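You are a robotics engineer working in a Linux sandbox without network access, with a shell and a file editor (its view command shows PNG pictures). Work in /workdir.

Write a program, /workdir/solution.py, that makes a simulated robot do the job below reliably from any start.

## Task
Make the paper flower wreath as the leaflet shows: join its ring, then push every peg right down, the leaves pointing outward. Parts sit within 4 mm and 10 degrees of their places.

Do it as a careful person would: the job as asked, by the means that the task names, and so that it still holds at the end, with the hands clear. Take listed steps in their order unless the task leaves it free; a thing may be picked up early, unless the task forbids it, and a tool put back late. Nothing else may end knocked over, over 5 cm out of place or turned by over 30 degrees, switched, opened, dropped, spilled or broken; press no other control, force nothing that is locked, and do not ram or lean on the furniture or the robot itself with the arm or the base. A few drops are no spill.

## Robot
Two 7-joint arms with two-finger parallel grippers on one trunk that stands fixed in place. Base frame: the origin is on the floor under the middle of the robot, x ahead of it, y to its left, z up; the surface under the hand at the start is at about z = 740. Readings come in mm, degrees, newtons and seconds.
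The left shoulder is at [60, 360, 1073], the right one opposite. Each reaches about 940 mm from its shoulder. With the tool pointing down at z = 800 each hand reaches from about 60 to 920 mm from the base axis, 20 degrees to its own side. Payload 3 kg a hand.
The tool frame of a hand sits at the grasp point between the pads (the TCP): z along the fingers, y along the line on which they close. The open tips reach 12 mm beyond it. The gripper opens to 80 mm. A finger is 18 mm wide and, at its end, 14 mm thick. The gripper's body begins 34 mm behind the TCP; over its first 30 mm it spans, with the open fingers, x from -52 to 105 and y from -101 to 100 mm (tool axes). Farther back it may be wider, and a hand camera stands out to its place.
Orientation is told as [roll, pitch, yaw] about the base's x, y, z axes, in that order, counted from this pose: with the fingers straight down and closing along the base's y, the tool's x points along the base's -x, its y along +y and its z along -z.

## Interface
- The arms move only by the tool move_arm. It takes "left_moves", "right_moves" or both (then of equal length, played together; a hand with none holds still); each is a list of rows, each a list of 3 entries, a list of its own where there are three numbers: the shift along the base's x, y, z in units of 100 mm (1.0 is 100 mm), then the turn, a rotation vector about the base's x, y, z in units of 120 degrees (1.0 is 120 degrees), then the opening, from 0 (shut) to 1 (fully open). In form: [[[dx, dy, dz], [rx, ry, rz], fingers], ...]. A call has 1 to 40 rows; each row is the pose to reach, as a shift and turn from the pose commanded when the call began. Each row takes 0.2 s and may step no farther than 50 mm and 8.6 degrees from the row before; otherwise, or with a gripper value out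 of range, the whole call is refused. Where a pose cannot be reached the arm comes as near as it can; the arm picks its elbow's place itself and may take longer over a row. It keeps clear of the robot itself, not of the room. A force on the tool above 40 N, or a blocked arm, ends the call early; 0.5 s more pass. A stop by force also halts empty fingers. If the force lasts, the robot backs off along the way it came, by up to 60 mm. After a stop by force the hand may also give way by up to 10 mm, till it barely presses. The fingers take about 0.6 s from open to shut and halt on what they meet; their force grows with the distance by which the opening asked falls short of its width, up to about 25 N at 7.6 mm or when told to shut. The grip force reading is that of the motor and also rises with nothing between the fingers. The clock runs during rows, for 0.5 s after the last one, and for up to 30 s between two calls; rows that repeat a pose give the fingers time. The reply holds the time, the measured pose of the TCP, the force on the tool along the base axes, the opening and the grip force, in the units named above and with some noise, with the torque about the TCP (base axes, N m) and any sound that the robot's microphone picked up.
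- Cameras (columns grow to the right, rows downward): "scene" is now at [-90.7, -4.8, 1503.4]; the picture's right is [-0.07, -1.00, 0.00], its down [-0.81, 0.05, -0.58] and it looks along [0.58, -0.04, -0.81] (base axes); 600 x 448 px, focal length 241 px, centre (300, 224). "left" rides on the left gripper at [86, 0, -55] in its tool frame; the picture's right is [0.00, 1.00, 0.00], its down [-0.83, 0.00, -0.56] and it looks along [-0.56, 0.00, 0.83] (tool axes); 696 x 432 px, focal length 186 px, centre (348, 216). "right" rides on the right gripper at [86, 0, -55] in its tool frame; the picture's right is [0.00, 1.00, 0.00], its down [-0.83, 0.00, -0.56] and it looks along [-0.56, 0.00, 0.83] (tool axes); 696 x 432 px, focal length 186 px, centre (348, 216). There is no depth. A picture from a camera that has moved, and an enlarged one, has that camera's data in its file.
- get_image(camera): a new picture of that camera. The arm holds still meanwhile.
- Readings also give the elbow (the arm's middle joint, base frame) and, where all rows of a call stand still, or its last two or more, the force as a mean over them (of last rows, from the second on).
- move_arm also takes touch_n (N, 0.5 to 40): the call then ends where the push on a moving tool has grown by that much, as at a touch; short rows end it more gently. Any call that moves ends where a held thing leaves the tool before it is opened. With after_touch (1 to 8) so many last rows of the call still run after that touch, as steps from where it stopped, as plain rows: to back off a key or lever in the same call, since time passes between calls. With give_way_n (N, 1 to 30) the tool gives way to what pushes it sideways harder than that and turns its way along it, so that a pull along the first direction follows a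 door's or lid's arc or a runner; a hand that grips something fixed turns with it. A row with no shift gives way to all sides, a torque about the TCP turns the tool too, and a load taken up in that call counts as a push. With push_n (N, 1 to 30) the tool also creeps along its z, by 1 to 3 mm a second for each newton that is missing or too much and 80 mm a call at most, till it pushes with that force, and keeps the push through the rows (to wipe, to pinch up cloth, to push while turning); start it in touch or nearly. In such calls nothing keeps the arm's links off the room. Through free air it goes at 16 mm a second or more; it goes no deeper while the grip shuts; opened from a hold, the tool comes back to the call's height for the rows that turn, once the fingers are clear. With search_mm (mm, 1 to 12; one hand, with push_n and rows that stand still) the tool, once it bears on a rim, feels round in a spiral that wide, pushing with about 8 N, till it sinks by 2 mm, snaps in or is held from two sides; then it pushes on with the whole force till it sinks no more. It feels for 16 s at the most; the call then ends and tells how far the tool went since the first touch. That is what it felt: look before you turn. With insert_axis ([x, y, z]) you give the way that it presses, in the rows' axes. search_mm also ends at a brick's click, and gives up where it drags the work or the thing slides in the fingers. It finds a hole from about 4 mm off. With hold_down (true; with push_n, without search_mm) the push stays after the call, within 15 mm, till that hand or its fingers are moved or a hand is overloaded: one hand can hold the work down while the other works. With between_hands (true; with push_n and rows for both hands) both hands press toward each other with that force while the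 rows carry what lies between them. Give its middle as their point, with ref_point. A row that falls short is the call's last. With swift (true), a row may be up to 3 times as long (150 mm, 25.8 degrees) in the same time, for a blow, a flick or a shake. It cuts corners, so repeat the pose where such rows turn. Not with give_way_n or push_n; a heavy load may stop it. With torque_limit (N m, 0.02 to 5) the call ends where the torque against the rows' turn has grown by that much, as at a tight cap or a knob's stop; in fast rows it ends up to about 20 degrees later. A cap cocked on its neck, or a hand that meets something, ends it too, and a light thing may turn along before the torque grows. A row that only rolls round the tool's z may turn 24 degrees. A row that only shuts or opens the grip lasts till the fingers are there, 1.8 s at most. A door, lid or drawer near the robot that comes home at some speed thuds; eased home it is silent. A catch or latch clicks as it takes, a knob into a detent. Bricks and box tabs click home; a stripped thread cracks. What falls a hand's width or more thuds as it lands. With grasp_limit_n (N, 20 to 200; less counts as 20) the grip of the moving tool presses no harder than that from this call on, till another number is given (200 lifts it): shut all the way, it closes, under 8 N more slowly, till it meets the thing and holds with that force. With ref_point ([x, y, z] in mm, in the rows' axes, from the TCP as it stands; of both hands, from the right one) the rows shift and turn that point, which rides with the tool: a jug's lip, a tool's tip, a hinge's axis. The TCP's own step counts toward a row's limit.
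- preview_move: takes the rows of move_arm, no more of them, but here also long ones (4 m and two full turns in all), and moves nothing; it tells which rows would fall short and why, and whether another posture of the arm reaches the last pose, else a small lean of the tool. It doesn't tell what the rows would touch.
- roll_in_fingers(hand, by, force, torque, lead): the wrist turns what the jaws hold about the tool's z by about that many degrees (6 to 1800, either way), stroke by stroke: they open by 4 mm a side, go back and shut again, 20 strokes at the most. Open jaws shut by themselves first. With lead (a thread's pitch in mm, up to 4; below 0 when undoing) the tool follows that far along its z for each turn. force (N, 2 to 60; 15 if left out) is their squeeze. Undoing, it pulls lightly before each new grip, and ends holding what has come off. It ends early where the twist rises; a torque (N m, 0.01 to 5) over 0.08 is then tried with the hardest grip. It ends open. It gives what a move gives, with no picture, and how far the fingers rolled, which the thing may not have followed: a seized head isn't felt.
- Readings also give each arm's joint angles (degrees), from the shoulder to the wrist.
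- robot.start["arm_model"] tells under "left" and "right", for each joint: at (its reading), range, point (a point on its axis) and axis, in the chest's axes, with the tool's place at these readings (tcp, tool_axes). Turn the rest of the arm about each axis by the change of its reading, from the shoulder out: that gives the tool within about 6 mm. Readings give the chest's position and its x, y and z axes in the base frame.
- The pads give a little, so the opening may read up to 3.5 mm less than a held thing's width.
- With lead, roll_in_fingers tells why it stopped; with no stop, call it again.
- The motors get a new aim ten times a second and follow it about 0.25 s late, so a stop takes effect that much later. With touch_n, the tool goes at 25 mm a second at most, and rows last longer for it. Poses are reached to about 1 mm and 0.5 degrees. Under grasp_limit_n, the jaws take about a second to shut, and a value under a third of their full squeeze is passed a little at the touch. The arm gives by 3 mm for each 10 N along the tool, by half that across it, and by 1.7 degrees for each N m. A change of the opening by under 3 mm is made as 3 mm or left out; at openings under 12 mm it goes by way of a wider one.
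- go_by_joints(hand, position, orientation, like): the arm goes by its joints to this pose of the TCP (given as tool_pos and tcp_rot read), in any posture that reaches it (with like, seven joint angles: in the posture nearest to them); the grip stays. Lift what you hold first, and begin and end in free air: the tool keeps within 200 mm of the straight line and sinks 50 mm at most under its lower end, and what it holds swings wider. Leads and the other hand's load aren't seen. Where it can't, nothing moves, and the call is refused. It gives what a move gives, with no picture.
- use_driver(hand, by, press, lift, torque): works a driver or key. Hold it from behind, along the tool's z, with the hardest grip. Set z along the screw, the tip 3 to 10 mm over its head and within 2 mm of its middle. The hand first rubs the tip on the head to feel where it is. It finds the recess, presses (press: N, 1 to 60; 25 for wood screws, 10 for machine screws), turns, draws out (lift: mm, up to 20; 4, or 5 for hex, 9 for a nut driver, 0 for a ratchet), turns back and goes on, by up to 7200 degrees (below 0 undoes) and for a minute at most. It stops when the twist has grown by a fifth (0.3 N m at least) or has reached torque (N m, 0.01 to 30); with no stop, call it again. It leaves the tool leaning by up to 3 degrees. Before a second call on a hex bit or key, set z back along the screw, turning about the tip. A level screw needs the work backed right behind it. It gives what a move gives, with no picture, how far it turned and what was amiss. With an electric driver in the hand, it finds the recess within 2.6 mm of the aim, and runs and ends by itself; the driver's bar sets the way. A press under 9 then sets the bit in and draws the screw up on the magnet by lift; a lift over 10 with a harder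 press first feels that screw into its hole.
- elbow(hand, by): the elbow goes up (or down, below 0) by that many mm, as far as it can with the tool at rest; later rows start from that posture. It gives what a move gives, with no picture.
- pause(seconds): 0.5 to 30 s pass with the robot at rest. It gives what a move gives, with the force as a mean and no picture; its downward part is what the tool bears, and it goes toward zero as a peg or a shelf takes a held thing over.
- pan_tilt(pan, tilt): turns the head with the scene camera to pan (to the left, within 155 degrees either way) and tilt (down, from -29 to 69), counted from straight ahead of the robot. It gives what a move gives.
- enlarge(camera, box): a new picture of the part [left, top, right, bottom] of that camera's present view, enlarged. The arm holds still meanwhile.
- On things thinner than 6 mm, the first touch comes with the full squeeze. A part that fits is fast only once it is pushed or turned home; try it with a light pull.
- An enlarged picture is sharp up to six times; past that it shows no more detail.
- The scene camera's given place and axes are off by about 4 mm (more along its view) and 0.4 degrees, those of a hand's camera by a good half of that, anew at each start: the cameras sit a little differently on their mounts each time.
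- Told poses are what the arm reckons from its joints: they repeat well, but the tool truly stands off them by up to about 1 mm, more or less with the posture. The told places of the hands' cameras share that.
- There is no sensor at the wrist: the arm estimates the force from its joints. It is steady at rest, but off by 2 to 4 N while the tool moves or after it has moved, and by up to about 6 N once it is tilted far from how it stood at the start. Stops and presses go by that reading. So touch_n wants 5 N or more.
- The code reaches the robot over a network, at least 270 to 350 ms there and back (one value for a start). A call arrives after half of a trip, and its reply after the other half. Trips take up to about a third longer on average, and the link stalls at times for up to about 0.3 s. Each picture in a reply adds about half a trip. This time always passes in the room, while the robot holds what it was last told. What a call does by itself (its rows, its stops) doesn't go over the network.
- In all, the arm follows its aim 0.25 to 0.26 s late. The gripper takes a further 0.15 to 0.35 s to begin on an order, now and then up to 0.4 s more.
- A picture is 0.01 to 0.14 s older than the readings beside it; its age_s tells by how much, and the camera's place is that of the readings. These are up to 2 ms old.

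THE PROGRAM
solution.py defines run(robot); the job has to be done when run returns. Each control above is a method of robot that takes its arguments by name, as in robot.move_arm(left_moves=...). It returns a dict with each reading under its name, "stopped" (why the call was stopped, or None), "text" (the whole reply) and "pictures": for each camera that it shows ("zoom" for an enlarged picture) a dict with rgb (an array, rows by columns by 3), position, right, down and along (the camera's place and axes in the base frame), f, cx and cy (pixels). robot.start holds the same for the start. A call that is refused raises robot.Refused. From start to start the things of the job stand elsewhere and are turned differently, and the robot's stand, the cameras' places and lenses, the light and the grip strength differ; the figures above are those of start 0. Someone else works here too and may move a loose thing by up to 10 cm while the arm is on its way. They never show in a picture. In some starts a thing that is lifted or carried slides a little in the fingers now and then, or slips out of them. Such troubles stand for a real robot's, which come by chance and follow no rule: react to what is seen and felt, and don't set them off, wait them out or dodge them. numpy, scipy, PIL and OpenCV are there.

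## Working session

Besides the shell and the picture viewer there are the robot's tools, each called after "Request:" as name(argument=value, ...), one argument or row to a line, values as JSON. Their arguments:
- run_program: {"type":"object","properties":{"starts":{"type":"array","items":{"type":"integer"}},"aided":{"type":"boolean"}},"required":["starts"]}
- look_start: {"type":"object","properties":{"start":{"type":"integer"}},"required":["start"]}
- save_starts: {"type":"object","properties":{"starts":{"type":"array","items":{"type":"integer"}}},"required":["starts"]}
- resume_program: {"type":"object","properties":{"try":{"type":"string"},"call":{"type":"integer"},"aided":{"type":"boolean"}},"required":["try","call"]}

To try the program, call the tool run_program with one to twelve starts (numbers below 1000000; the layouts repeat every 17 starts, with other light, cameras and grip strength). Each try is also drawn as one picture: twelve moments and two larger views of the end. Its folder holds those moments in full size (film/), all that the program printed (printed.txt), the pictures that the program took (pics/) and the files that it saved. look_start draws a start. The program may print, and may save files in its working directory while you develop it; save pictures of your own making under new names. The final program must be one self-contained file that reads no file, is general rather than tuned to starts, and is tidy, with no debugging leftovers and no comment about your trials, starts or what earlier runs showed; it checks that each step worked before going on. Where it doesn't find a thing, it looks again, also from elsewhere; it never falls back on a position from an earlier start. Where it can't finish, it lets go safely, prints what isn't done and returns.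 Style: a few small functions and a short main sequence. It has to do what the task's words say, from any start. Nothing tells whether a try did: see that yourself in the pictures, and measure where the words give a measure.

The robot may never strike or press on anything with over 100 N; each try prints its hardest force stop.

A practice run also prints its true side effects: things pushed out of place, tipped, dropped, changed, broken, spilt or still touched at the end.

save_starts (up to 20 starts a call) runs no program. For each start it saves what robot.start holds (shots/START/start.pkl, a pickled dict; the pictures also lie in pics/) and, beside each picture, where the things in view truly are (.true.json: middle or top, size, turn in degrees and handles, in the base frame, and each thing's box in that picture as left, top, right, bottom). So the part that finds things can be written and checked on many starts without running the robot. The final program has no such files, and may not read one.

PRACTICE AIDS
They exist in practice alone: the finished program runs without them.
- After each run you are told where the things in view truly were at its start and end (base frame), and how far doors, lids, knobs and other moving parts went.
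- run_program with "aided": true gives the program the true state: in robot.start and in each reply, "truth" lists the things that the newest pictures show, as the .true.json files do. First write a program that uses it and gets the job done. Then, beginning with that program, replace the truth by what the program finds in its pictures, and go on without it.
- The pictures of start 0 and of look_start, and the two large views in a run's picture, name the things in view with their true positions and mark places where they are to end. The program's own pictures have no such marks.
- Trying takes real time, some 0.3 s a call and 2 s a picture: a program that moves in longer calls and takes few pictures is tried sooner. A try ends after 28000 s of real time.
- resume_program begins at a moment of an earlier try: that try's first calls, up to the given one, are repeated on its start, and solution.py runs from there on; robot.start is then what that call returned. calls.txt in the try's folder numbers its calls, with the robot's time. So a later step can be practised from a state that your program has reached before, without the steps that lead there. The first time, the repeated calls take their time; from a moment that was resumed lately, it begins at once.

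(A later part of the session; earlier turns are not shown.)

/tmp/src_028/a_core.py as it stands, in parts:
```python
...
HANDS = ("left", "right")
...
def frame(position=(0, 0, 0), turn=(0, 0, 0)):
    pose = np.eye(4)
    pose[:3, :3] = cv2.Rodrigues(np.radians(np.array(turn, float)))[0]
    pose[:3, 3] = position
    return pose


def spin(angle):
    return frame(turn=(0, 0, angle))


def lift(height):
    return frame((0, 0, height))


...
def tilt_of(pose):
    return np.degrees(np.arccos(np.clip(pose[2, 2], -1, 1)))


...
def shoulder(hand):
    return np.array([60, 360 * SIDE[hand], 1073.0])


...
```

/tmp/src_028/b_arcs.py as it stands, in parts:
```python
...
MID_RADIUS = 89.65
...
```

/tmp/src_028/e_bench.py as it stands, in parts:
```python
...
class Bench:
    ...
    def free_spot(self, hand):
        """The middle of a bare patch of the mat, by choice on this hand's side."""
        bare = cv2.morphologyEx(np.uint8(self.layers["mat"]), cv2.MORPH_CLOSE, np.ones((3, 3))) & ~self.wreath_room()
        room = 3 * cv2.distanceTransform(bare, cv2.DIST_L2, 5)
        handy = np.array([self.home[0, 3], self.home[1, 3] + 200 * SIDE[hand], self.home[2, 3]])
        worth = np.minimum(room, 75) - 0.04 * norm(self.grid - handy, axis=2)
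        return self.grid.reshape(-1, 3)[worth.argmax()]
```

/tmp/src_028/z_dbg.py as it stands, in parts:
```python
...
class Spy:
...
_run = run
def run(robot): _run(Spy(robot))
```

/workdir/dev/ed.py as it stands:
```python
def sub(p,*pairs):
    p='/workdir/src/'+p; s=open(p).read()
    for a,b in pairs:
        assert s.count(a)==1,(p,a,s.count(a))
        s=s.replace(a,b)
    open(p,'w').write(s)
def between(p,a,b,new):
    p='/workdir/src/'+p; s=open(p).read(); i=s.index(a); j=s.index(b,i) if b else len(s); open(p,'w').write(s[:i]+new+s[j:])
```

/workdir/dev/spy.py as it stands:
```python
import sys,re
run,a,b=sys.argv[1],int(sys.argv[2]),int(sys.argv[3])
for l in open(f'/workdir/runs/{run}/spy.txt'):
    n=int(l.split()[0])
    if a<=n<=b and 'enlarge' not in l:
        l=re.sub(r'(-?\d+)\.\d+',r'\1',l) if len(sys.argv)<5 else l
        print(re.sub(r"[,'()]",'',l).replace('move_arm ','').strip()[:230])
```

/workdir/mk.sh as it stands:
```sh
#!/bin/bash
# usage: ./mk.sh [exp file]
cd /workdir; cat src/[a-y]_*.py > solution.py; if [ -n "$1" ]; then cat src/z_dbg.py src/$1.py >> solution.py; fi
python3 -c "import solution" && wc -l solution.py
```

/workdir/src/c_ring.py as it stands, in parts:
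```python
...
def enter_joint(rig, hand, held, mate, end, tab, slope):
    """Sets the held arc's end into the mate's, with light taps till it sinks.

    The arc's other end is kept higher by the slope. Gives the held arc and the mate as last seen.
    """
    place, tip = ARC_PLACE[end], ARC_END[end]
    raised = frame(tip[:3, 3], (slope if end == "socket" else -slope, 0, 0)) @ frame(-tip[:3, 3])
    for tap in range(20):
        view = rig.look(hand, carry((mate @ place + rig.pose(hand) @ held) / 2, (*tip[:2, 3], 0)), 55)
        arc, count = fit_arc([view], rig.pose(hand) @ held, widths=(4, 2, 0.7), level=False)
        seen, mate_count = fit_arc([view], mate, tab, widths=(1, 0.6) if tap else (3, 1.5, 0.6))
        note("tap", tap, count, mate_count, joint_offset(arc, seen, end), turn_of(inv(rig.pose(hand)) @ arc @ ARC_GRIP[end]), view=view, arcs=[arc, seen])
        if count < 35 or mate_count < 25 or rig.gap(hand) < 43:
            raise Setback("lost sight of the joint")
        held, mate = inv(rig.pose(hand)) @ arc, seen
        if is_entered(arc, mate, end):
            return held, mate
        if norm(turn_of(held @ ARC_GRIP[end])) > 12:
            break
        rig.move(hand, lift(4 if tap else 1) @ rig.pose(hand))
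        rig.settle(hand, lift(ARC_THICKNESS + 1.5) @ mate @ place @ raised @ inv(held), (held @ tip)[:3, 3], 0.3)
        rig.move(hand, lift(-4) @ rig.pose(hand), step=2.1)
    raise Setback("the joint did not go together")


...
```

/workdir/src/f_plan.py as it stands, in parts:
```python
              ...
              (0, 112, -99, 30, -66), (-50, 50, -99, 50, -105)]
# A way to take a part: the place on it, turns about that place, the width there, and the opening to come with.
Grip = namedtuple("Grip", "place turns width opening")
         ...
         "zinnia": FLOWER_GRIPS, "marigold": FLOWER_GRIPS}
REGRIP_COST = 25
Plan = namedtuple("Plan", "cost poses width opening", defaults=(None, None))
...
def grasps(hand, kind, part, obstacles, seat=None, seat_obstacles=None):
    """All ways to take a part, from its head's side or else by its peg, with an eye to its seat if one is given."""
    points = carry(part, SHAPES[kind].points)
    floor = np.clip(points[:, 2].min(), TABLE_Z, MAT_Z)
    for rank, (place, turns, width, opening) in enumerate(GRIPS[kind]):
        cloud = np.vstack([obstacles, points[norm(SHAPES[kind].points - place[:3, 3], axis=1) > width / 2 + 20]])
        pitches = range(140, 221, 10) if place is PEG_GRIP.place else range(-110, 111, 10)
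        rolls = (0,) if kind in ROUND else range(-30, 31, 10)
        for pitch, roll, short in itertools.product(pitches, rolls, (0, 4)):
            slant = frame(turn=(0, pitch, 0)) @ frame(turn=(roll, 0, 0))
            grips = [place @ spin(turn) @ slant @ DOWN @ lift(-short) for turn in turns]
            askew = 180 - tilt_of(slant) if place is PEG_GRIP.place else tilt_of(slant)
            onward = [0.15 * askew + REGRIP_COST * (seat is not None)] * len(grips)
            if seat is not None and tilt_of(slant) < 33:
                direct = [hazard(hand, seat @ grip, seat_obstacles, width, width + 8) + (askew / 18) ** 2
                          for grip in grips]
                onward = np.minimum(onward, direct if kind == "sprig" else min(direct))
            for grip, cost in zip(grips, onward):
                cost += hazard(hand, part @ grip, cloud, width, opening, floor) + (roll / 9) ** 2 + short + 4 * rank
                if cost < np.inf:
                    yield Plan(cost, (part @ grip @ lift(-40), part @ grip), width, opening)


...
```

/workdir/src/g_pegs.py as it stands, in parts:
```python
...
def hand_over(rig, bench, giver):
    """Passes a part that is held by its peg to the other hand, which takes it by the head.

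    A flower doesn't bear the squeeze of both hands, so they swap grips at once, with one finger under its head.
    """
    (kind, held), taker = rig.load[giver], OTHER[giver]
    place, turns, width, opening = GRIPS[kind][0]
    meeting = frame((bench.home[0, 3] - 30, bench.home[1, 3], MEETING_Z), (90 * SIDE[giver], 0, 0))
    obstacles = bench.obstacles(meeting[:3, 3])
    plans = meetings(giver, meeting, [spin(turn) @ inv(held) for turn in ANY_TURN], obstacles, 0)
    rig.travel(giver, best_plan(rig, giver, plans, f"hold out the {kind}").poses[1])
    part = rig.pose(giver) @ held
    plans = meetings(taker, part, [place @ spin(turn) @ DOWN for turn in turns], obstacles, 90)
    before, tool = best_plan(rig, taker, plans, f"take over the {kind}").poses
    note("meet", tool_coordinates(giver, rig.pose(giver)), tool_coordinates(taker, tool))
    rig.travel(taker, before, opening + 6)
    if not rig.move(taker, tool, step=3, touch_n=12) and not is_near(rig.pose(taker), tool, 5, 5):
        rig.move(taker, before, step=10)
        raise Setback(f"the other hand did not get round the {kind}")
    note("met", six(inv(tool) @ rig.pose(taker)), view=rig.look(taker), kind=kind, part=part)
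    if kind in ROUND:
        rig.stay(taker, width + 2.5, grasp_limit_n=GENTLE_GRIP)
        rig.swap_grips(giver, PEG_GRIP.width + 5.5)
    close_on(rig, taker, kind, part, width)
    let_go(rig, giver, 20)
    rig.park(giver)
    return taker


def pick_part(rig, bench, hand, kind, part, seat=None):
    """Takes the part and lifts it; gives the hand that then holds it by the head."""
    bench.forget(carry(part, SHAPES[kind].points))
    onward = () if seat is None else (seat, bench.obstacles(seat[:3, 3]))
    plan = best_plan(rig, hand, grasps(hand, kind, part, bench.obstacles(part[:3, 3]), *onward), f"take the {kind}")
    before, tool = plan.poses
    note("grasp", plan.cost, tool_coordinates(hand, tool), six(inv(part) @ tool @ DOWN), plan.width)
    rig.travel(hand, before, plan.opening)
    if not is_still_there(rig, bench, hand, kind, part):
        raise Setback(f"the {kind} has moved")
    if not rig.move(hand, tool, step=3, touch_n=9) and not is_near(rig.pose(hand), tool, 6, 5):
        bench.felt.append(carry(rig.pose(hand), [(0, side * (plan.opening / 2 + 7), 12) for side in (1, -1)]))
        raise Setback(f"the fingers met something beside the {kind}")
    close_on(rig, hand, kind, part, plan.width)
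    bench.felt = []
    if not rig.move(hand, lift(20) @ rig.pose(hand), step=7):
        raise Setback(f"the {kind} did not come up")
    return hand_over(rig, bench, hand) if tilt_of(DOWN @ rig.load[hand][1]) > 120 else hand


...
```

```bash
cd /workdir; python3 - <<'E'
exec(open('dev/ed.py').read())
between('f_plan.py','# A way to take a part','REGRIP_COST','''# A way to take a part: the place on it, turns about that place, the width there, the opening to come with,
# and whether the hand comes from the underside.
Grip = namedtuple("Grip", "place turns width opening under", defaults=(False,))
ANY_TURN = range(0, 360, 15)
PEG_GRIP = Grip(lift(-3), (0, 90, 180, 270), 7, 28, True)
FLOWER_GRIPS = [Grip(lift(33), ANY_TURN, 46, 60), Grip(lift(27), ANY_TURN, 46, 60), PEG_GRIP._replace(turns=ANY_TURN)]
GRIPS = {"arc": [Grip(spin(angle) @ frame((MID_RADIUS, 0, z)), (90, 270), 46, 58, z < -9)
                 for angle, z in ((-6, -1), (10, -1), (-22, -1), (26, -1), (26, -17), (-38, -17))],
         "sprig": [Grip(lift(29), (0, 180), 14, 28), Grip(lift(34), (90, 270), 15, 30), PEG_GRIP],
         "bow": [Grip(lift(30), (0, 180), 18, 36), Grip(lift(25), (90, 270), 73, 80), PEG_GRIP],
         "zinnia": FLOWER_GRIPS, "marigold": FLOWER_GRIPS}
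''')
sub('f_plan.py',
 ('(place, turns, width, opening) in enumerate','(place, turns, width, opening, under) in enumerate'),
 ('range(140, 221, 10) if place is PEG_GRIP.place else','range(140, 221, 10) if under else'),
 ('180 - tilt_of(slant) if place is PEG_GRIP.place else','180 - tilt_of(slant) if under else'),
 ("from its head's side or else by its peg,","from its top or else from its underside,"))
sub('g_pegs.py',
 ('place, turns, width, opening = GRIPS[kind][0]','place, turns, width, opening, _ = GRIPS[kind][0]'),
 ('Passes a part that is held by its peg to the other hand, which takes it by the head.','Passes a part that is held from its underside to the other hand, which takes it from its top.'),
 ('gives the hand that then holds it by the head.','gives the hand that then holds it from its top.'))
sub('c_ring.py',('for tap in range(20):','for tap in range(12):'))
sub('e_bench.py',
 ('''        worth = np.minimum(room, 75) - 0.04 * norm(self.grid - handy, axis=2)
''','''        reach = norm((self.grid - shoulder(hand))[..., :2], axis=2)
        worth = np.minimum(room, 80) - 0.04 * norm(self.grid - handy, axis=2) - np.clip(abs(reach - 530) - 190, 0, None)
'''),
 ("The middle of a bare patch of the mat, by choice on this hand's side.","The middle of a bare patch of the mat within this hand's reach, by choice on its own side."))
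E
cat > src/exp7.py <<'E'
def missing(bench): return [] if len(bench.ring) == 4 else ["sprig"]
E
./mk.sh exp7; sed -n '105,116p' runs/029_start203/calls.txt | cut -c1-150
```

```text
1427 solution.py
105 170.4 s move_arm
106 172.6 s move_arm
107 176.8 s move_arm
108 179.5 s move_arm
109 180.9 s move_arm
110 182.6 s move_arm
111 187.4 s move_arm
112 188.9 s move_arm
113 189.2 s enlarge
114 189.8 s enlarge
115 190.3 s enlarge
116 195.7 s move_arm
```

Request:
resume_program(
  try="029_start203",
  call=114,
)

```text
start 203: the program crashed; ended at 190 s after 0 calls; force stops 0; side effects: none; picture: runs/030_start203/film.png
truly, at the start (base frame, mm): wreath arc middle [426.0, -319.0, 758.0], turned -90.0 degrees; wreath arc middle [501.0, -319.0, 758.0], turned -90.0 degrees; wreath arc middle [576.0, -319.0, 758.0], turned -90.0 degrees; leaf sprig middle [672.0, 358.0, 764.0], turned -110.0 degrees; leaf sprig middle [681.0, 136.0, 758.0], turned -123.0 degrees; leaf sprig middle [675.0, -212.0, 764.0], turned -100.0 degrees; leaf sprig middle [715.0, -413.0, 756.0], turned -81.0 degrees; paper zinnia middle [402.0, 330.0, 771.0], turned -17.0 degrees; paper marigold middle [425.0, 262.0, 772.0], turned -90.0 degrees; paper zinnia middle [503.0, 340.0, 772.0], turned -90.0 degrees; paper marigold middle [438.0, 151.0, 771.0], turned 149.0 degrees; paper zinnia middle [477.0, 70.0, 771.0], turned 80.0 degrees; paper marigold middle [503.0, 262.0, 772.0], turned -90.0 degrees; paper zinnia middle [581.0, 262.0, 772.0], turned -90.0 degrees; paper marigold middle [581.0, 184.0, 772.0], turned -90.0 degrees; ribbon bow middle [579.0, 374.0, 766.0], turned -148.0 degrees
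truly, at the end (base frame, mm): wreath arc middle [416.0, -93.0, 758.0], turned 5.0 degrees; wreath arc middle [560.0, 53.0, 758.0], turned -1.0 degrees; wreath arc middle [612.0, -358.0, 758.0], turned -93.0 degrees; leaf sprig middle [672.0, 358.0, 764.0], turned -110.0 degrees; leaf sprig middle [681.0, 136.0, 758.0], turned -123.0 degrees; leaf sprig middle [675.0, -212.0, 764.0], turned -100.0 degrees; leaf sprig middle [715.0, -413.0, 756.0], turned -81.0 degrees; paper zinnia middle [402.0, 330.0, 771.0], turned -17.0 degrees; paper marigold middle [425.0, 262.0, 772.0], turned -90.0 degrees; paper zinnia middle [503.0, 340.0, 772.0], turned -90.0 degrees; paper marigold middle [438.0, 151.0, 771.0], turned 149.0 degrees; paper zinnia middle [444.0, -207.0, 766.0], turned -30.0 degrees; paper marigold middle [503.0, 262.0, 772.0], turned -90.0 degrees; paper zinnia middle [581.0, 262.0, 772.0], turned -90.0 degrees; paper marigold middle [581.0, 184.0, 772.0], turned -90.0 degrees; ribbon bow middle [579.0, 374.0, 766.0], turned -148.0 degrees
Traceback (most recent call last):
  File "solution.py", line 1426, in run
    def run(robot): _run(Spy(robot))
                    ~~~~^^^^^^^^^^^^
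  File "solution.py", line 1375, in run
    rig, bench = Rig(robot), None
                 ~~~^^^^^^^
  File "solution.py", line 191, in __init__
    self.mount = {hand: inv(self.pose(hand)) @ View(self.lens[hand]).told for hand in HANDS}
                                                    ~~~~~~~~~^^^^^^
KeyError: 'left'
```

```bash
cd /workdir; python3 - <<'E'
exec(open('dev/ed.py').read())
sub('z_dbg.py',('def run(robot): _run(Spy(robot))','''def run(robot):
    spy = Spy(robot)
    if len(robot.start.get('pictures') or ()) < 3:
        spy.start = dict(robot.pause(seconds=0.5)); spy.start['pictures'] = {c: robot.get_image(camera=c)['pictures'][c] for c in ('scene', *HANDS)}
    _run(spy)'''))
E
./mk.sh exp7
```

```text
1431 solution.py
```

Request:
resume_program(
  try="029_start203",
  call=114,
)

```text
start 203: the program ran to its end; ended at 895 s after 494 calls; force stops 0; side effects: none; picture: runs/031_start203/film.png
truly, at the start (base frame, mm): wreath arc middle [426.0, -319.0, 758.0], turned -90.0 degrees; wreath arc middle [501.0, -319.0, 758.0], turned -90.0 degrees; wreath arc middle [576.0, -319.0, 758.0], turned -90.0 degrees; leaf sprig middle [672.0, 358.0, 764.0], turned -110.0 degrees; leaf sprig middle [681.0, 136.0, 758.0], turned -123.0 degrees; leaf sprig middle [675.0, -212.0, 764.0], turned -100.0 degrees; leaf sprig middle [715.0, -413.0, 756.0], turned -81.0 degrees; paper zinnia middle [402.0, 330.0, 771.0], turned -17.0 degrees; paper marigold middle [425.0, 262.0, 772.0], turned -90.0 degrees; paper zinnia middle [503.0, 340.0, 772.0], turned -90.0 degrees; paper marigold middle [438.0, 151.0, 771.0], turned 149.0 degrees; paper zinnia middle [477.0, 70.0, 771.0], turned 80.0 degrees; paper marigold middle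 [503.0, 262.0, 772.0], turned -90.0 degrees; paper zinnia middle [581.0, 262.0, 772.0], turned -90.0 degrees; paper marigold middle [581.0, 184.0, 772.0], turned -90.0 degrees; ribbon bow middle [579.0, 374.0, 766.0], turned -148.0 degrees
truly, at the end (base frame, mm): wreath arc middle [623.0, 120.0, 773.0], turned 16.0 degrees; wreath arc middle [561.0, 54.0, 758.0], turned -1.0 degrees; wreath arc middle [612.0, -358.0, 758.0], turned -93.0 degrees; leaf sprig middle [672.0, 358.0, 764.0], turned -110.0 degrees; leaf sprig middle [689.0, 138.0, 758.0], turned -118.0 degrees; leaf sprig middle [675.0, -212.0, 764.0], turned -100.0 degrees; leaf sprig middle [715.0, -413.0, 756.0], turned -81.0 degrees; paper zinnia middle [402.0, 330.0, 771.0], turned -17.0 degrees; paper marigold middle [425.0, 262.0, 772.0], turned -90.0 degrees; paper zinnia middle [503.0, 340.0, 772.0], turned -90.0 degrees; paper marigold middle [438.0, 151.0, 771.0], turned 149.0 degrees; paper zinnia middle [445.0, -207.0, 766.0], turned -30.0 degrees; paper marigold middle [503.0, 262.0, 772.0], turned -90.0 degrees; paper zinnia middle [581.0, 262.0, 772.0], turned -90.0 degrees; paper marigold middle [581.0, 184.0, 772.0], turned -90.0 degrees; ribbon bow middle [579.0, 374.0, 766.0], turned -148.0 degrees
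Trying again: the joint did not go together.
Trying again: the joint did not go together.
Trying again: the left hand did not get to [609. 132. 781.].
Trying again: the fingers missed the sprig.
Trying again: the fingers missed the sprig.
Trying again: the sprig is not where it was.
Trying again: the sprig is not where it was.
Trying again: the sprig is not where it was.
Not in place: arc, arc, sprig
```

```bash
cd /workdir; grep -v " tap " runs/031_start203/log.txt | cut -c1-170 | sed -n '3,60p'; n=$(grep " met " runs/031_start203/log.txt | cut -d' ' -f2 | tr -d c); python3 dev/spy.py 031_start203 $((n-12)) $((n+22)) | cut -c1-220
```

```text
3 c25 survey 3 spr[675. 134.] spr[ 681. -214.] spr[672. 362.] spr[ 711. -415.] zin[387. 320.] zin[489. 335.] zin[567. 260.] zin[ 447. -208.] mar[573. 182.] mar[417. 260.]
4 c28 see_arc 142 [554.78 -25.16 767.48   0.17   0.16  -0.1 ]
5 c32 see_arc 143 [554.22 -24.4  766.03   0.59  -0.71  89.56]
6 c32 ends [ 0.27  0.07 -0.46]
7 c38 survey 2 spr[675. 134.] spr[ 681. -214.] spr[672. 362.] spr[ 711. -415.] zin[387. 320.] zin[489. 335.] zin[567. 260.] zin[ 447. -208.] mar[573. 182.] mar[417. 260.]
8 c41 see_arc 142 [554.56 -24.6  766.26   0.48  -0.71  89.56]
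9 c45 see_arc 113 [404.43 -16.89 766.55  -0.37  -0.19 -72.99]
10 c45 ends [-25.73 186.22   2.32]
23 c142 SETBACK the joint did not go together None
24 c157 survey 2 spr[675. 134.] spr[ 681. -214.] spr[672. 362.] spr[ 711. -415.] zin[387. 320.] zin[489. 335.] zin[567. 260.] zin[ 447. -208.] mar[573. 182.] mar[417. 260
25 c160 see_arc 150 [554.25 -23.9  765.93   0.52  -0.69  89.2 ]
26 c164 see_arc 110 [404.47 -17.11 766.66  -0.34  -0.01 -72.8 ]
27 c164 ends [-28.11 186.78   2.58]
40 c270 SETBACK the joint did not go together None
41 c285 survey 2 spr[675. 134.] spr[ 681. -214.] spr[672. 362.] spr[ 711. -415.] zin[387. 320.] zin[489. 335.] zin[567. 260.] zin[ 447. -208.] mar[573. 182.] mar[417. 260
42 c288 see_arc 114 [404.39 -19.27 766.52  -0.36  -0.12 -72.91]
43 c295 part right arc 7375.85 [ 403.9   -20.26  741.36  130.59 -117.47    6.02] 174.21
44 c296 grasp 20.77 [ 373.29 -102.4   766.72  -19.76    3.62   -3.47] [  80.58   39.3   -17.   -145.3    90.8    -7.94] 46
45 c299 still 4870.22 [-1.73  0.7 ]
46 c301 gap 46.6 19.3 [1.4, -1.5, 2.0]
47 c306 meet [614.4  -43.7  915.8  104.04  87.61  15.55] [ 597.21  -26.96  962.6  -125.67  -90.3    -0.43]
48 c310 met [ 0.25 -0.32 -0.16  0.2  -0.21 -0.14]
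49 c311 gap 47.7 18.4 [-0.7, -0.1, -0.8]
50 c317 set_down [618.02 130.69 767.  ] [ 608.94  132.25  766.21 -195.      0.06    0.04] 0.22
51 c319 SETBACK the left hand did not get to [609. 132. 781.] None
52 c322 set_down [618.02 130.69 767.  ] [626.68 133.87 766.25  15.    -0.02  -0.03] 0.25
53 c348 survey 2 spr[ 675. -214.] spr[672. 359.] spr[ 708. -412.] spr[558. 113.] zin[390. 323.] zin[576. 254.] zin[495. 335.] zin[ 444. -208.] mar[576. 179.] mar[435. 146
54 c355 fit_ring 275 [ 0.06  1.06 -0.58 -0.67]
55 c355 part right sprig 313.41 [ 571.88  127.93  787.76  121.52 -131.68    3.97] 177.35
56 c356 grasp 10.42 [571.82 128.06 790.75  85.4   -2.39  -1.15] [  0.  -0.  -3.  -0. 180.  -0.] 7
57 c359 still 274.39 [2.93 3.63]
58 c361 gap 0.0 0.3 [0.2, -0.9, 2.3]
59 c363 SETBACK the fingers missed the sprig None
60 c382 survey 2 spr[ 675. -214.] spr[672. 359.] spr[ 708. -412.] spr[555. 119.] zin[390. 323.] zin[576. 254.] zin[495. 335.] zin[ 444. -208.] mar[576. 179.] mar[435. 149
61 c389 fit_ring 179 [-0.54 -0.2  -0.   -0.95]
62 c389 part right sprig 274.96 [ 568.14  137.22  783.91  123.86 -126.32   18.57] 167.83
63 c390 grasp 15.67 [567.78 137.74 786.84  88.88 -10.04  -6.88] [ -0.   0.  -3.  -0. 180.   0.] 7
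64 c393 still 281.9 [-0.6  -2.08]
65 c395 gap 0.0 0.0 [0.7, 1.0, 0.4]
66 c397 SETBACK the fingers missed the sprig None
67 c416 survey 2 spr[ 675. -214.] spr[672. 359.] spr[ 708. -412.] spr[555. 119.] zin[576. 254.] zin[390. 323.] zin[495. 335.] zin[ 444. -208.] mar[576. 179.] mar[435. 146
68 c424 fit_ring 252 [ 1.4   0.46  0.2  -0.35]
69 c424 part left sprig 174.92 [ 593.51  124.9   770.63   53.57 -147.73    1.28] 157.13
70 c424 SETBACK the sprig is not where it was None
71 c441 survey 2 spr[ 675. -214.] spr[672. 359.] spr[ 708. -412.] spr[555. 116.] zin[576. 254.] zin[390. 323.] zin[495. 335.] zin[ 444. -208.] mar[576. 179.] mar[435. 146
72 c448 fit_ring 300 [-0.55 -0.44  0.   -0.19]
73 c448 part right sprig 114.5 [568.65 142.38 786.72 -99.83 125.83 -53.14] 141.88
74 c448 SETBACK the sprig is not where it was None
75 c466 survey 2 spr[ 675. -214.] spr[672. 359.] spr[ 708. -412.] spr[555. 119.] zin[390. 323.] zin[576. 254.] zin[495. 335.] zin[ 444. -208.] mar[576. 179.] mar[435. 146
76 c473 fit_ring 344 [0.47 0.42 0.01 0.2 ]
77 c473 part left sprig 16.09 [544.79  81.95 773.29 161.6   62.4   43.14] 151.99
78 c473 SETBACK the sprig is not where it was None
79 c490 survey 2 spr[ 675. -214.] spr[672. 359.] spr[ 708. -412.] spr[555. 116.] zin[390. 323.] zin[576. 254.] zin[495. 335.] zin[ 444. -208.] mar[576. 179.] mar[435. 146
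298 589 r 3 [371 -104 806] [4 -2 -19] [0 0 1] 58 0 [168 -265 1366] [41 11 -1 158 6 6 54]
300 593 r 14 [372 -102 767] [4 -2 -19] [1 -1 2] 58 0 [202 -240 1342] [40 20 1 155 7 0 53]
301 595 r 1 [372 -102 767] [4 -2 -19] [1 -1 2] 46 19 [202 -240 1342] [40 20 1 155 7 0 53]
302 596 r 3 [373 -102 787] [4 -2 -19] [-0 -0 -0] 46 19 [186 -253 1355] [40 16 0 156 7 3 53]
303 preview_move None r 10 None None None None None None [] every row is in reach
304 602 r 20 [534 -62 894] [45 -45 42] [-1 -2 0] 46 19 [244 -310 1337] [12 21 7 127 80 58 -107]
305 604 r 9 [614 -43 915] [-75 -85 175] [0 -0 0] 46 19 [325 -331 1261] [4 40 9 106 86 84 -150]
306 preview_move None l 9 None None None None None None [] every row is in reach
307 610 l 20 [621 110 992] [7 -66 -97] [0 1 -0] 65 0 [234 339 1348] [4 18 6 118 79 65 -135]
308 612 l 7 [597 23 962] [90 -54 179] [0 1 -0] 65 0 [285 330 1307] [3 30 13 117 99 77 -184]
309 616 l 17 [597 -26 962] [90 -54 179] [0 0 -1] 65 0 [291 312 1299] [6 32 16 114 102 73 -184]
310 get_image None
311 619 l 1 [596 -27 962] [90 -54 179] [-0 -0 -0] 47 18 [291 312 1299] [6 32 16 114 102 73 -184]
312 620 r 1 [614 -43 915] [-74 -86 175] [-1 -0 0] 66 0 [325 -331 1261] [4 40 9 106 86 84 -149]
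313 622 r 3 [622 -87 916] [-74 -86 174] [-1 -0 0] 66 0 [326 -348 1260] [0 40 7 105 83 88 -149]
314 626 r 20 [676 -305 1047] [17 -3 20] [-1 -1 0] 66 0 [223 -340 1356] [15 16 -16 102 24 68 -32]
315 628 r 5 [690 -359 1079] [0 -0 -0] [-0 0 0] 66 0 [216 -336 1358] [20 15 -22 99 6 67 -4]
316 elbow 629 r 0 [689 -359 1079] [0 -0 -0] [-0 0 0] 66 0 [216 -336 1358] [20 15 -22 99 6 67 -4] right hand out of reach approached as far as the arm can: row 1
317 preview_move None l 7 None None None None None None [] every row is in reach
318 635 l 20 [608 132 850] [-0 -0 164] [0 -0 -1] 47 17 [245 247 1317] [37 27 -14 118 11 37 -180]
319 637 l 4 [609 130 784] [-0 0 165] [1 -2 6] 49 23 [274 233 1284] [34 35 -11 116 12 30 -180]
320 638 l 5 [609 130 784] [-0 0 165] [1 -3 6] 49 19 [274 233 1284] [34 35 -11 116 12 30 -180]
321 641 l 7 [609 132 846] [0 0 165] [-0 1 -0] 49 20 [246 249 1316] [36 28 -13 118 10 36 -179]
322 preview_move None l 9 None None None None None None [] every row is in reach
323 646 l 20 [621 133 850] [-0 -0 -47] [2 -0 0] 49 20 [222 180 1291] [61 36 -40 114 34 43 -48]
324 648 l 8 [626 133 849] [0 -0 15] [1 0 0] 49 20 [210 147 1269] [69 42 -50 111 44 48 9]
325 elbow 650 l 0 [626 134 850] [0 -0 15] [1 0 -1] 49 20 [245 224 1305] [44 31 -23 114 19 39 24] left hand out of reach approached as far as the arm can: row 1
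326 652 l 4 [627 133 781] [0 -0 15] [2 0 -1] 48 19 [273 209 1269] [41 39 -19 112 22 33 22]
327 654 l 6 [627 133 768] [-0 0 14] [-2 1 8] 48 19 [279 208 1262] [40 41 -18 111 23 32 21]
328 656 l 1 [626 132 769] [-0 0 14] [0 0 -0] 62 0 [278 208 1261] [40 40 -18 111 23 32 21]
329 658 l 3 [626 133 809] [0 0 15] [1 -1 -2] 62 0 [261 215 1285] [42 36 -21 113 20 36 24]
330 659 l 1 [626 134 810] [0 0 15] [1 -1 -2] 72 0 [262 215 1285] [42 36 -21 113 20 36 24]
331 661 l 4 [626 134 855] [0 0 15] [0 1 -3] 72 0 [243 228 1307] [44 30 -23 114 18 40 26]
332 663 l 8 [690 360 1079] [-0 0 -0] [1 -0 -0] 72 0 [218 327 1357] [26 16 -30 98 9 68 -6]
```

View /workdir/runs/031_start203/film.png

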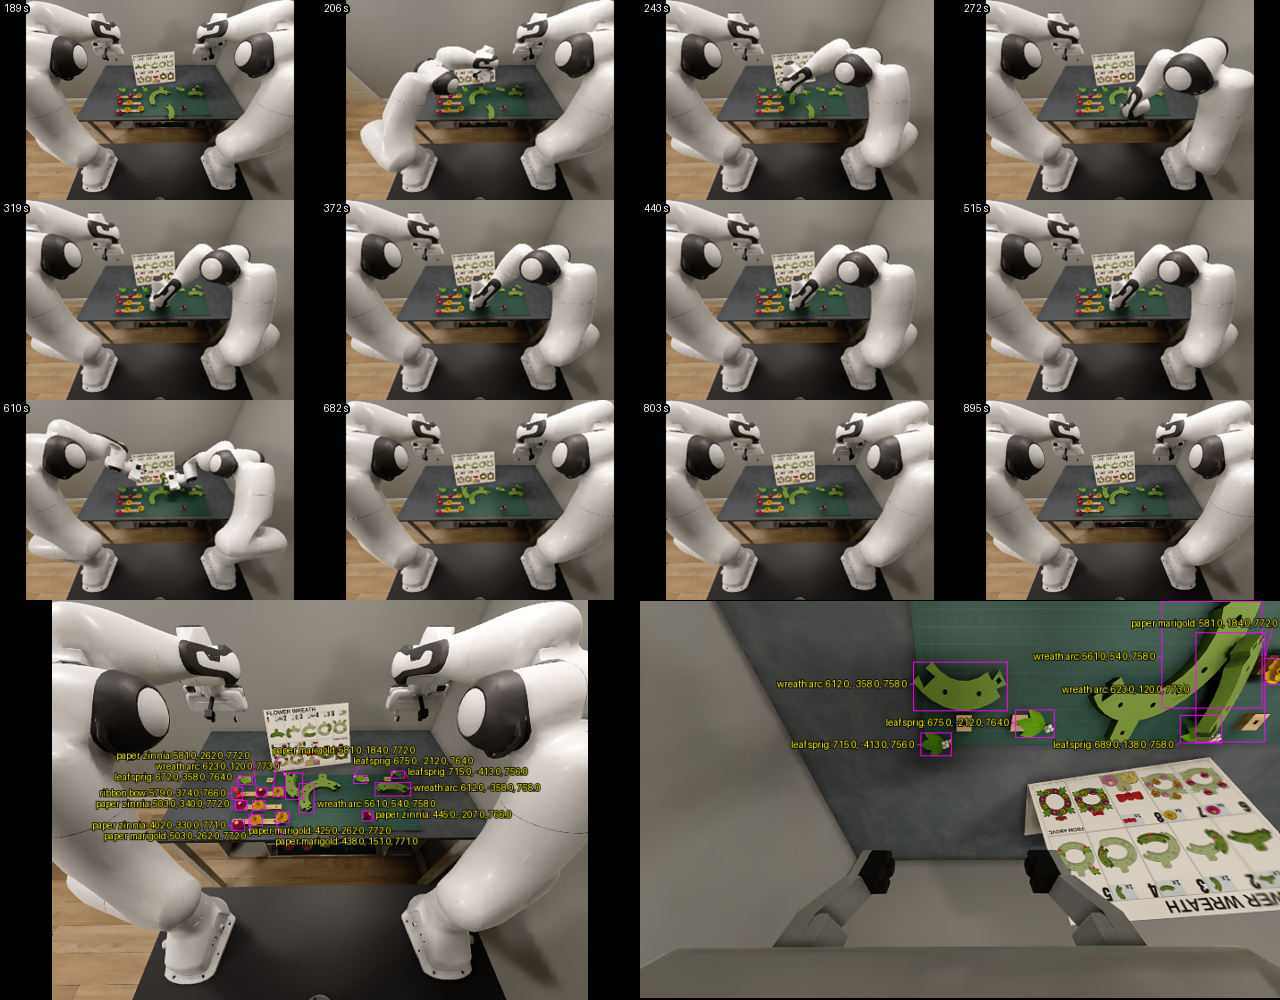

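```bash
cd /workdir && cat mk.sh && wc -l src/*.py && cat src/h_main.py && cat src/e_bench.py
```

```text
#!/bin/bash
# usage: ./mk.sh [exp file]
cd /workdir; cat src/[a-y]_*.py > solution.py; if [ -n "$1" ]; then cat src/z_dbg.py src/$1.py >> solution.py; fi
python3 -c "import solution" && wc -l solution.py
  326 src/a_core.py
  143 src/b_arcs.py
  114 src/c_ring.py
  170 src/d_shapes.py
  121 src/e_bench.py
    1 src/exp0.py
   23 src/exp1.py
   24 src/exp2.py
   15 src/exp3.py
   24 src/exp4.py
   24 src/exp5.py
   23 src/exp6.py
    1 src/exp7.py
  125 src/f_plan.py
  228 src/g_pegs.py
  166 src/h_main.py
   37 src/z_dbg.py
 1565 total
# ------------------------------------------------------------------ the job

JOINER = "right"
MOST_SETBACKS = 8
MOST_STEPS = 70
HEAD_POSES = (0, 50), (12, 45), (-12, 45)


def set_up(rig):
    """Finds the hanger and the leaflet, and squares all cameras with the hanger."""
    rig.park(*HANDS)
    pan, tilt = HEAD_POSES[rig.setbacks % len(HEAD_POSES)]
    rig.state = rig.robot.pan_tilt(pan=pan, tilt=tilt)
    rig.error = {camera: np.eye(4) for camera in rig.error}
    rig.look("scene")
    view = rig.look("scene", (640, 50, 800), 400, balance=True)
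    score, hanger = match_arcs(view, (640, 50, ARC_Z), 220, range(-60, 61, 5), 2.5, True)[0]
    if score < 0.65:
        raise Setback("the arc with the hanger is not in sight")
    seen = match_arcs(rig.look("scene", arc_middle(hanger), 150), arc_middle(hanger), 15,
                      heading(hanger[:, 0]) + np.arange(-5, 6), 1, True)[0][1]
    rig.safe_x = seen[0, 3] + 70
    for hand in HANDS:
        hanger, count = calibrate(rig, hand, seen)
        note("cal", hand, count, six(hanger), six(rig.error[hand]))
        rig.park(hand)
        if count < 400:
            raise Setback(f"the {hand} camera did not make out the hanger")
    rig.error["scene"] = inv(view.told) @ frame(arc_middle(hanger) - arc_middle(seen)) @ view.told
    view.pose = view.told @ rig.error["scene"]
    return Bench(hanger, find_leaflet(view, hanger))


def look_round(rig, bench, closely):
    """Surveys the table from the head, and if asked from the hands too."""
    centres = {hand: bench.home[:3, 3] + (50, 250 * SIDE[hand], 0) for hand in HANDS}
    rig.park(*HANDS)
    views = [rig.look("scene", centre, 310) for centre in centres.values()]
    if len(bench.ring) < 4:
        bench.loose_arcs = find_loose_arcs(rig, bench)
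    elif bench.placed:
        bench.check_parts(rig.look("scene", bench.ring[0][:3, 3], 170))
    for hand in HANDS if closely else ():
        for ahead in (-110, 10):
            rig.travel(hand, tool_pose(centres[hand] + (ahead, 0, 260)), 80)
            views.append(rig.look(hand))
        rig.park(hand)
    bench.survey(views)
    note("survey", len(bench.loose_arcs), " ".join(f"{k[:3]}{p[:2].round()}" for k, p in bench.loose), view=views[0], layers=bench.layers)


def find_loose_arcs(rig, bench):
    centre = bench.home[:3, 3] + (20, -150, 0)
    view = rig.look("scene", centre, 330)
    view.rgb *= 1 - cover(view, bench.leaflet + bench.arcs()[:len(bench.ring)], 0)[..., None]
    found = match_arcs(view, centre, (240, 330), range(0, 360, 6), 3, count=4 - len(bench.ring))
    return [arc for score, arc in found if score > 0.6]


def choose_arc(rig, bench):
    """Takes the loose arc off the list that lies in the next one's way, or else has the most room round it."""
    def crowding(arc):
        way = norm(arc_middle(arc) - arc_middle(bench.ring[-1] @ NEXT_ARC))
        if way < 150:
            return way - 150
        cloud = bench.obstacles(arc_middle(arc))
        cloud = cloud[cKDTree(carry(arc, SHAPES["arc"].points)).query(cloud)[0] > 1]
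        return hazard(JOINER, arc @ ARC_GRIP["socket"], cloud, 46, ARC_OPENING) + rig.setbacks * RANDOM.exponential()

    if not bench.loose_arcs:
        raise Setback("no loose arc is in sight")
    return bench.loose_arcs.pop(np.argmin([crowding(arc) for arc in bench.loose_arcs]))


def is_half_joined(rig, ring, guess):
    with contextlib.suppress(Setback):
        return is_entered(see_arc(rig, JOINER, [guess], "socket"), ring[-1], "socket")
    return False


def join_arc(rig, ring, guess):
    """Joins one more arc to the ring, doing at each look what is still amiss; gives its pose there."""
    closing, guesses = len(ring) == 3, [guess]
    for k in {0, len(ring) - 1} if closing else {len(ring) - 1}:
        ring[k] = see_arc(rig, JOINER, [ring[k]], "socket", k == 0)
    for _ in range(6):
        arc = see_arc(rig, JOINER, guesses, "dovetail" if closing and len(guesses) > 1 else "socket")
        joints = [(ring[-1], "socket")] + [(ring[0], "dovetail")] * closing
        note("ends", *[joint_offset(arc, *joint) for joint in joints])
        if all(is_entered(arc, *joint) and joint_offset(arc, *joint)[2] < 1.5 for joint in joints):
            return arc
        end = "dovetail" if closing and is_entered(arc, *joints[0]) else "socket"
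        guesses = [set_arc(rig, JOINER, ring, arc, end), ring[-1] @ NEXT_ARC]
    raise Setback("the arc does not lie flat in the ring")


def add_arc(rig, bench):
    """Adds an arc to the ring; one that keeps giving trouble is first laid out on the bare mat."""
    guess = choose_arc(rig, bench)
    if rig.setbacks % 3 == 2 and not is_half_joined(rig, bench.ring, guess):
        return lay_aside(rig, bench, JOINER, "arc", arc_middle(guess), [guess])
    bench.ring.append(join_arc(rig, bench.ring, guess))
    if len(bench.ring) == 4:
        hanger = see_arc(rig, JOINER, bench.ring[:1], "socket", True)
        note("ring", six(inv(bench.home) @ hanger))
        hanger = frame((*hanger[:2, 3], ARC_Z), (0, 0, heading(hanger[:, 0])))
        bench.ring = [hanger @ spin(90 * k) for k in range(4)]


def missing(bench):
    """The kinds of the parts that are not in yet, in the leaflet's order."""
    return [kind for kind in KINDS for _ in bench.empty_seats(kind)]


def next_step(rig, bench):
    if len(bench.ring) < 4:
        for kind, point in bench.in_the_way():
            return lay_aside(rig, bench, hand_for(rig, point), kind, point)
        return add_arc(rig, bench)
    kind = missing(bench)[0]
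    points = [point for other, point in bench.loose if other == kind]
    if not points:
        raise Setback(f"no loose {kind} is in sight")
    points.sort(key=lambda point: norm(point - bench.home[:3, 3]))
    set_part(rig, bench, kind, points[rig.setbacks // 2 % len(points)])


def free_hands(rig, bench):
    """Sets down what the hands still hold, and takes them up clear of the work."""
    for hand in HANDS:
        try:
            if rig.load[hand]:
                rig.stay(hand, 0, count=5)
            if rig.load[hand] and rig.gap(hand) > EMPTY_GAP:
                if rig.load[hand][0] == "joining arc":
                    put_arc_back(rig, hand)
                else:
                    rig.move(hand, lift(max(0, CLEAR_Z - rig.pose(hand)[2, 3])) @ rig.pose(hand), step=10)
                    rig.park(OTHER[hand])
                    set_down(rig, bench, hand)
        except (Setback, rig.robot.Refused) as setback:
            print(setback)
        if rig.opening[hand] == 0 or rig.pose(hand)[2, 3] < CLEAR_Z - 10:
            let_go(rig, hand, 10)


def run(robot):
    rig, bench = Rig(robot), None
    for _ in range(MOST_STEPS):
        try:
            if bench is None or len(bench.ring) == 1 and rig.setbacks == 4:
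                bench = set_up(rig)
            look_round(rig, bench, closely=rig.setbacks >= 3)
            if not missing(bench) or rig.setbacks >= MOST_SETBACKS:
                break
            next_step(rig, bench)
            rig.setbacks = 0
        except (Setback, robot.Refused) as setback:
            print(f"Trying again: {setback}.")
            note("SETBACK", setback, rig.state["stopped"])
            rig.setbacks += 1
            free_hands(rig, bench)
            if rig.setbacks > MOST_SETBACKS:
                break
    undone = ["arc"] * (4 - len(bench.ring)) + missing(bench) if bench else ["any part"]
    print("Not in place: " + ", ".join(undone) if undone else "The wreath is done.")
# ------------------------------------------------------------------ what lies where

KINDS = ("sprig", "zinnia", "marigold", "bow")
PEG_DEPTH = 13.3
SEATS = {kind: [spin(first + 90 * k) @ frame((MID_RADIUS, 0, -PEG_DEPTH)) for k in range(4)]
         for kind, first in (("sprig", 45), ("zinnia", -20), ("marigold", 20))}
SEATS["bow"] = [frame((TAB_HOLE, 0, -PEG_DEPTH), (0, 0, 90))]
SAME_TURNS = {"sprig": (0,), "bow": (0, 180), **{kind: range(0, 360, 15) for kind in ROUND}}
# For each colour: two heights at which what has it is at its widest, and the height of its top.
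HEIGHTS = {"magenta": (773, 783, 794), "yellow": (773, 783, 794), "red": (763, 773, 783),
           "green": (757, 767, 780), "wood": (762, 764, 764), "mat": (744, 754, 749)}


def find_leaflet(view, hanger):
    guess = frame((*hanger[:2, 3] + (230, 0), TABLE_Z))
    sight = Sight(view.shrunk(2), SHAPES["leaflet"], guess[:3, 3])
    sight.evidence = cv2.morphologyEx(sight.evidence, cv2.MORPH_CLOSE, np.ones((9, 9)))[..., None]
    return refine([sight], guess, (50, 50, 0, 0, 0, 12), 25)[1]


class Bench:
    """What is known of the table: the wreath so far, the loose things, and all that is in the way."""

    def __init__(self, hanger, leaflet):
        self.home, self.ring, self.leaflet = hanger, [hanger], [(SHAPES["leaflet"], leaflet)]
        self.placed, self.loose, self.loose_arcs, self.felt = set(), [], [], []
        self.grid = plan_grid(hanger[:3, 3] + (90, 0, 0), (306, 570), 3)
        self.layers = {colour: np.zeros(self.grid.shape[:2], bool) for colour in HEIGHTS}
        face = carry(leaflet, plan_grid((148, 0, 0), (148, 212), 8).reshape(-1, 3) @ [(0.5, 0, 0.87), (0, 1, 0), (0, 0, 0)])
        self.leaflet_points = np.vstack([face] + [face[::3] + (behind, 0, 0) for behind in (40, 80, 120)])

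    def seat(self, kind, k):
        return self.ring[0] @ SEATS[kind][k]

    def empty_seats(self, kind):
        return [k for k in range(len(SEATS[kind])) if (kind, k) not in self.placed]

    def arcs(self):
        return [(SHAPES["arc" if k else "hanger"], arc) for k, arc in enumerate(self.ring + self.loose_arcs)]

    def parts(self):
        return [(SHAPES[kind], self.seat(kind, k)) for kind, k in self.placed]

    def known(self):
        return self.arcs() + self.parts()

    def count_in(self, kind, part):
        """Counts the part as done if it sits right down in an empty seat; tells whether it does."""
        for k, turn in itertools.product(self.empty_seats(kind), SAME_TURNS[kind]):
            seat = self.seat(kind, k) @ spin(turn)
            if is_near(part @ lift(22), seat @ lift(22), 6, 12):
                self.placed.add((kind, k))
                return True
        return False

    def check_parts(self, view):
        """Strikes off the parts that this view doesn't show in their seats."""
        for kind, k in list(self.placed):
            shape, seat = SHAPES[kind], self.seat(kind, k)
            where = cover(view, [(shape, seat)], 0, shape.colours[0]) > 0
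            if Sight(view, shape, seat[:3, 3]).evidence[where, 0].mean() < -0.5:
                note("struck", kind, k, view=view)
                self.placed.remove((kind, k))

    def survey(self, views):
        """Maps the colours that the views show beside the known things, and lists the loose parts."""
        plans = {colour: 0 for colour in HEIGHTS}
        for view in views:
            colours, unknown = view.colours(), 1 - cover(view, self.parts() + self.leaflet, 6)
            for colour in ("green", "wood", "mat"):
                colours[colour] *= 1 - cover(view, self.arcs(), 6)
            for colour, (*levels, _) in HEIGHTS.items():
                shown = cv2.morphologyEx(colours[colour] * unknown, cv2.MORPH_OPEN, np.ones((3, 3)))
                plans[colour] = np.maximum(plans[colour], [view.plan(shown, at_height(self.grid[..., :2], z))
                                                           for z in levels])
        self.layers = {colour: plan.min(0) > 0.5 for colour, plan in plans.items()}
        self.loose = []
        for kind in KINDS:
            density = gaussian_filter(plans[SHAPES[kind].colours[0]].mean(0), 4.5)
            for _ in self.empty_seats(kind):
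                if density.max() > (0.3 if kind in ROUND else 0.12):
                    point = self.grid.reshape(-1, 3)[density.argmax()]
                    self.loose.append((kind, point))
                    density[norm(self.grid - point, axis=2) < (42 if kind in ROUND else 55)] = 0

    def forget(self, points):
        """Takes the loose part at these points off the map."""
        apart = cKDTree(points[:, :2]).query(self.grid[..., :2], distance_upper_bound=20)[0] > 13
        for colour in ("magenta", "yellow", "red", "green"):
            self.layers[colour] &= apart

    def obstacles(self, point):
        """Points on all that stands near this point."""
        cloud = [self.leaflet_points, *self.felt] + [carry(pose, shape.points) for shape, pose in self.known()]
        for colour, (*_, top) in HEIGHTS.items():
            cells = self.grid[::2, ::2, :2][binary_dilation(self.layers[colour], np.ones((3, 3)))[::2, ::2]]
            cloud += [at_height(cells, z) for z in range(top, 748, -18)]
        cloud = np.vstack(cloud)
        return cloud[norm((cloud - point)[:, :2], axis=1) < np.where(cloud[:, 2] > 750, 150 + (cloud[:, 2] - 750), 60)]

    def wreath_room(self):
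        """The cells that the wreath and the fingers that join it need."""
        cells = carry(inv(self.home), self.grid)[..., :2]
        leaves = [norm(cells - polar(128, a), axis=2) < 28 for a in range(45, 360, 90)]
        return np.any([norm(cells, axis=2) < 136, *leaves], 0)

    def in_the_way(self):
        room = self.wreath_room()
        return [(kind, point) for kind, point in self.loose
                if (room & self.layers[SHAPES[kind].colours[0]] & (norm(self.grid - point, axis=2) < 40)).sum() > 3]

    def free_spot(self, hand):
        """The middle of a bare patch of the mat within this hand's reach, by choice on its own side."""
        bare = cv2.morphologyEx(np.uint8(self.layers["mat"]), cv2.MORPH_CLOSE, np.ones((3, 3))) & ~self.wreath_room()
        room = 3 * cv2.distanceTransform(bare, cv2.DIST_L2, 5)
        handy = np.array([self.home[0, 3], self.home[1, 3] + 200 * SIDE[hand], self.home[2, 3]])
        reach = norm((self.grid - shoulder(hand))[..., :2], axis=2)
        worth = np.minimum(room, 80) - 0.04 * norm(self.grid - handy, axis=2) - np.clip(abs(reach - 530) - 190, 0, None)
        return self.grid.reshape(-1, 3)[worth.argmax()]
```

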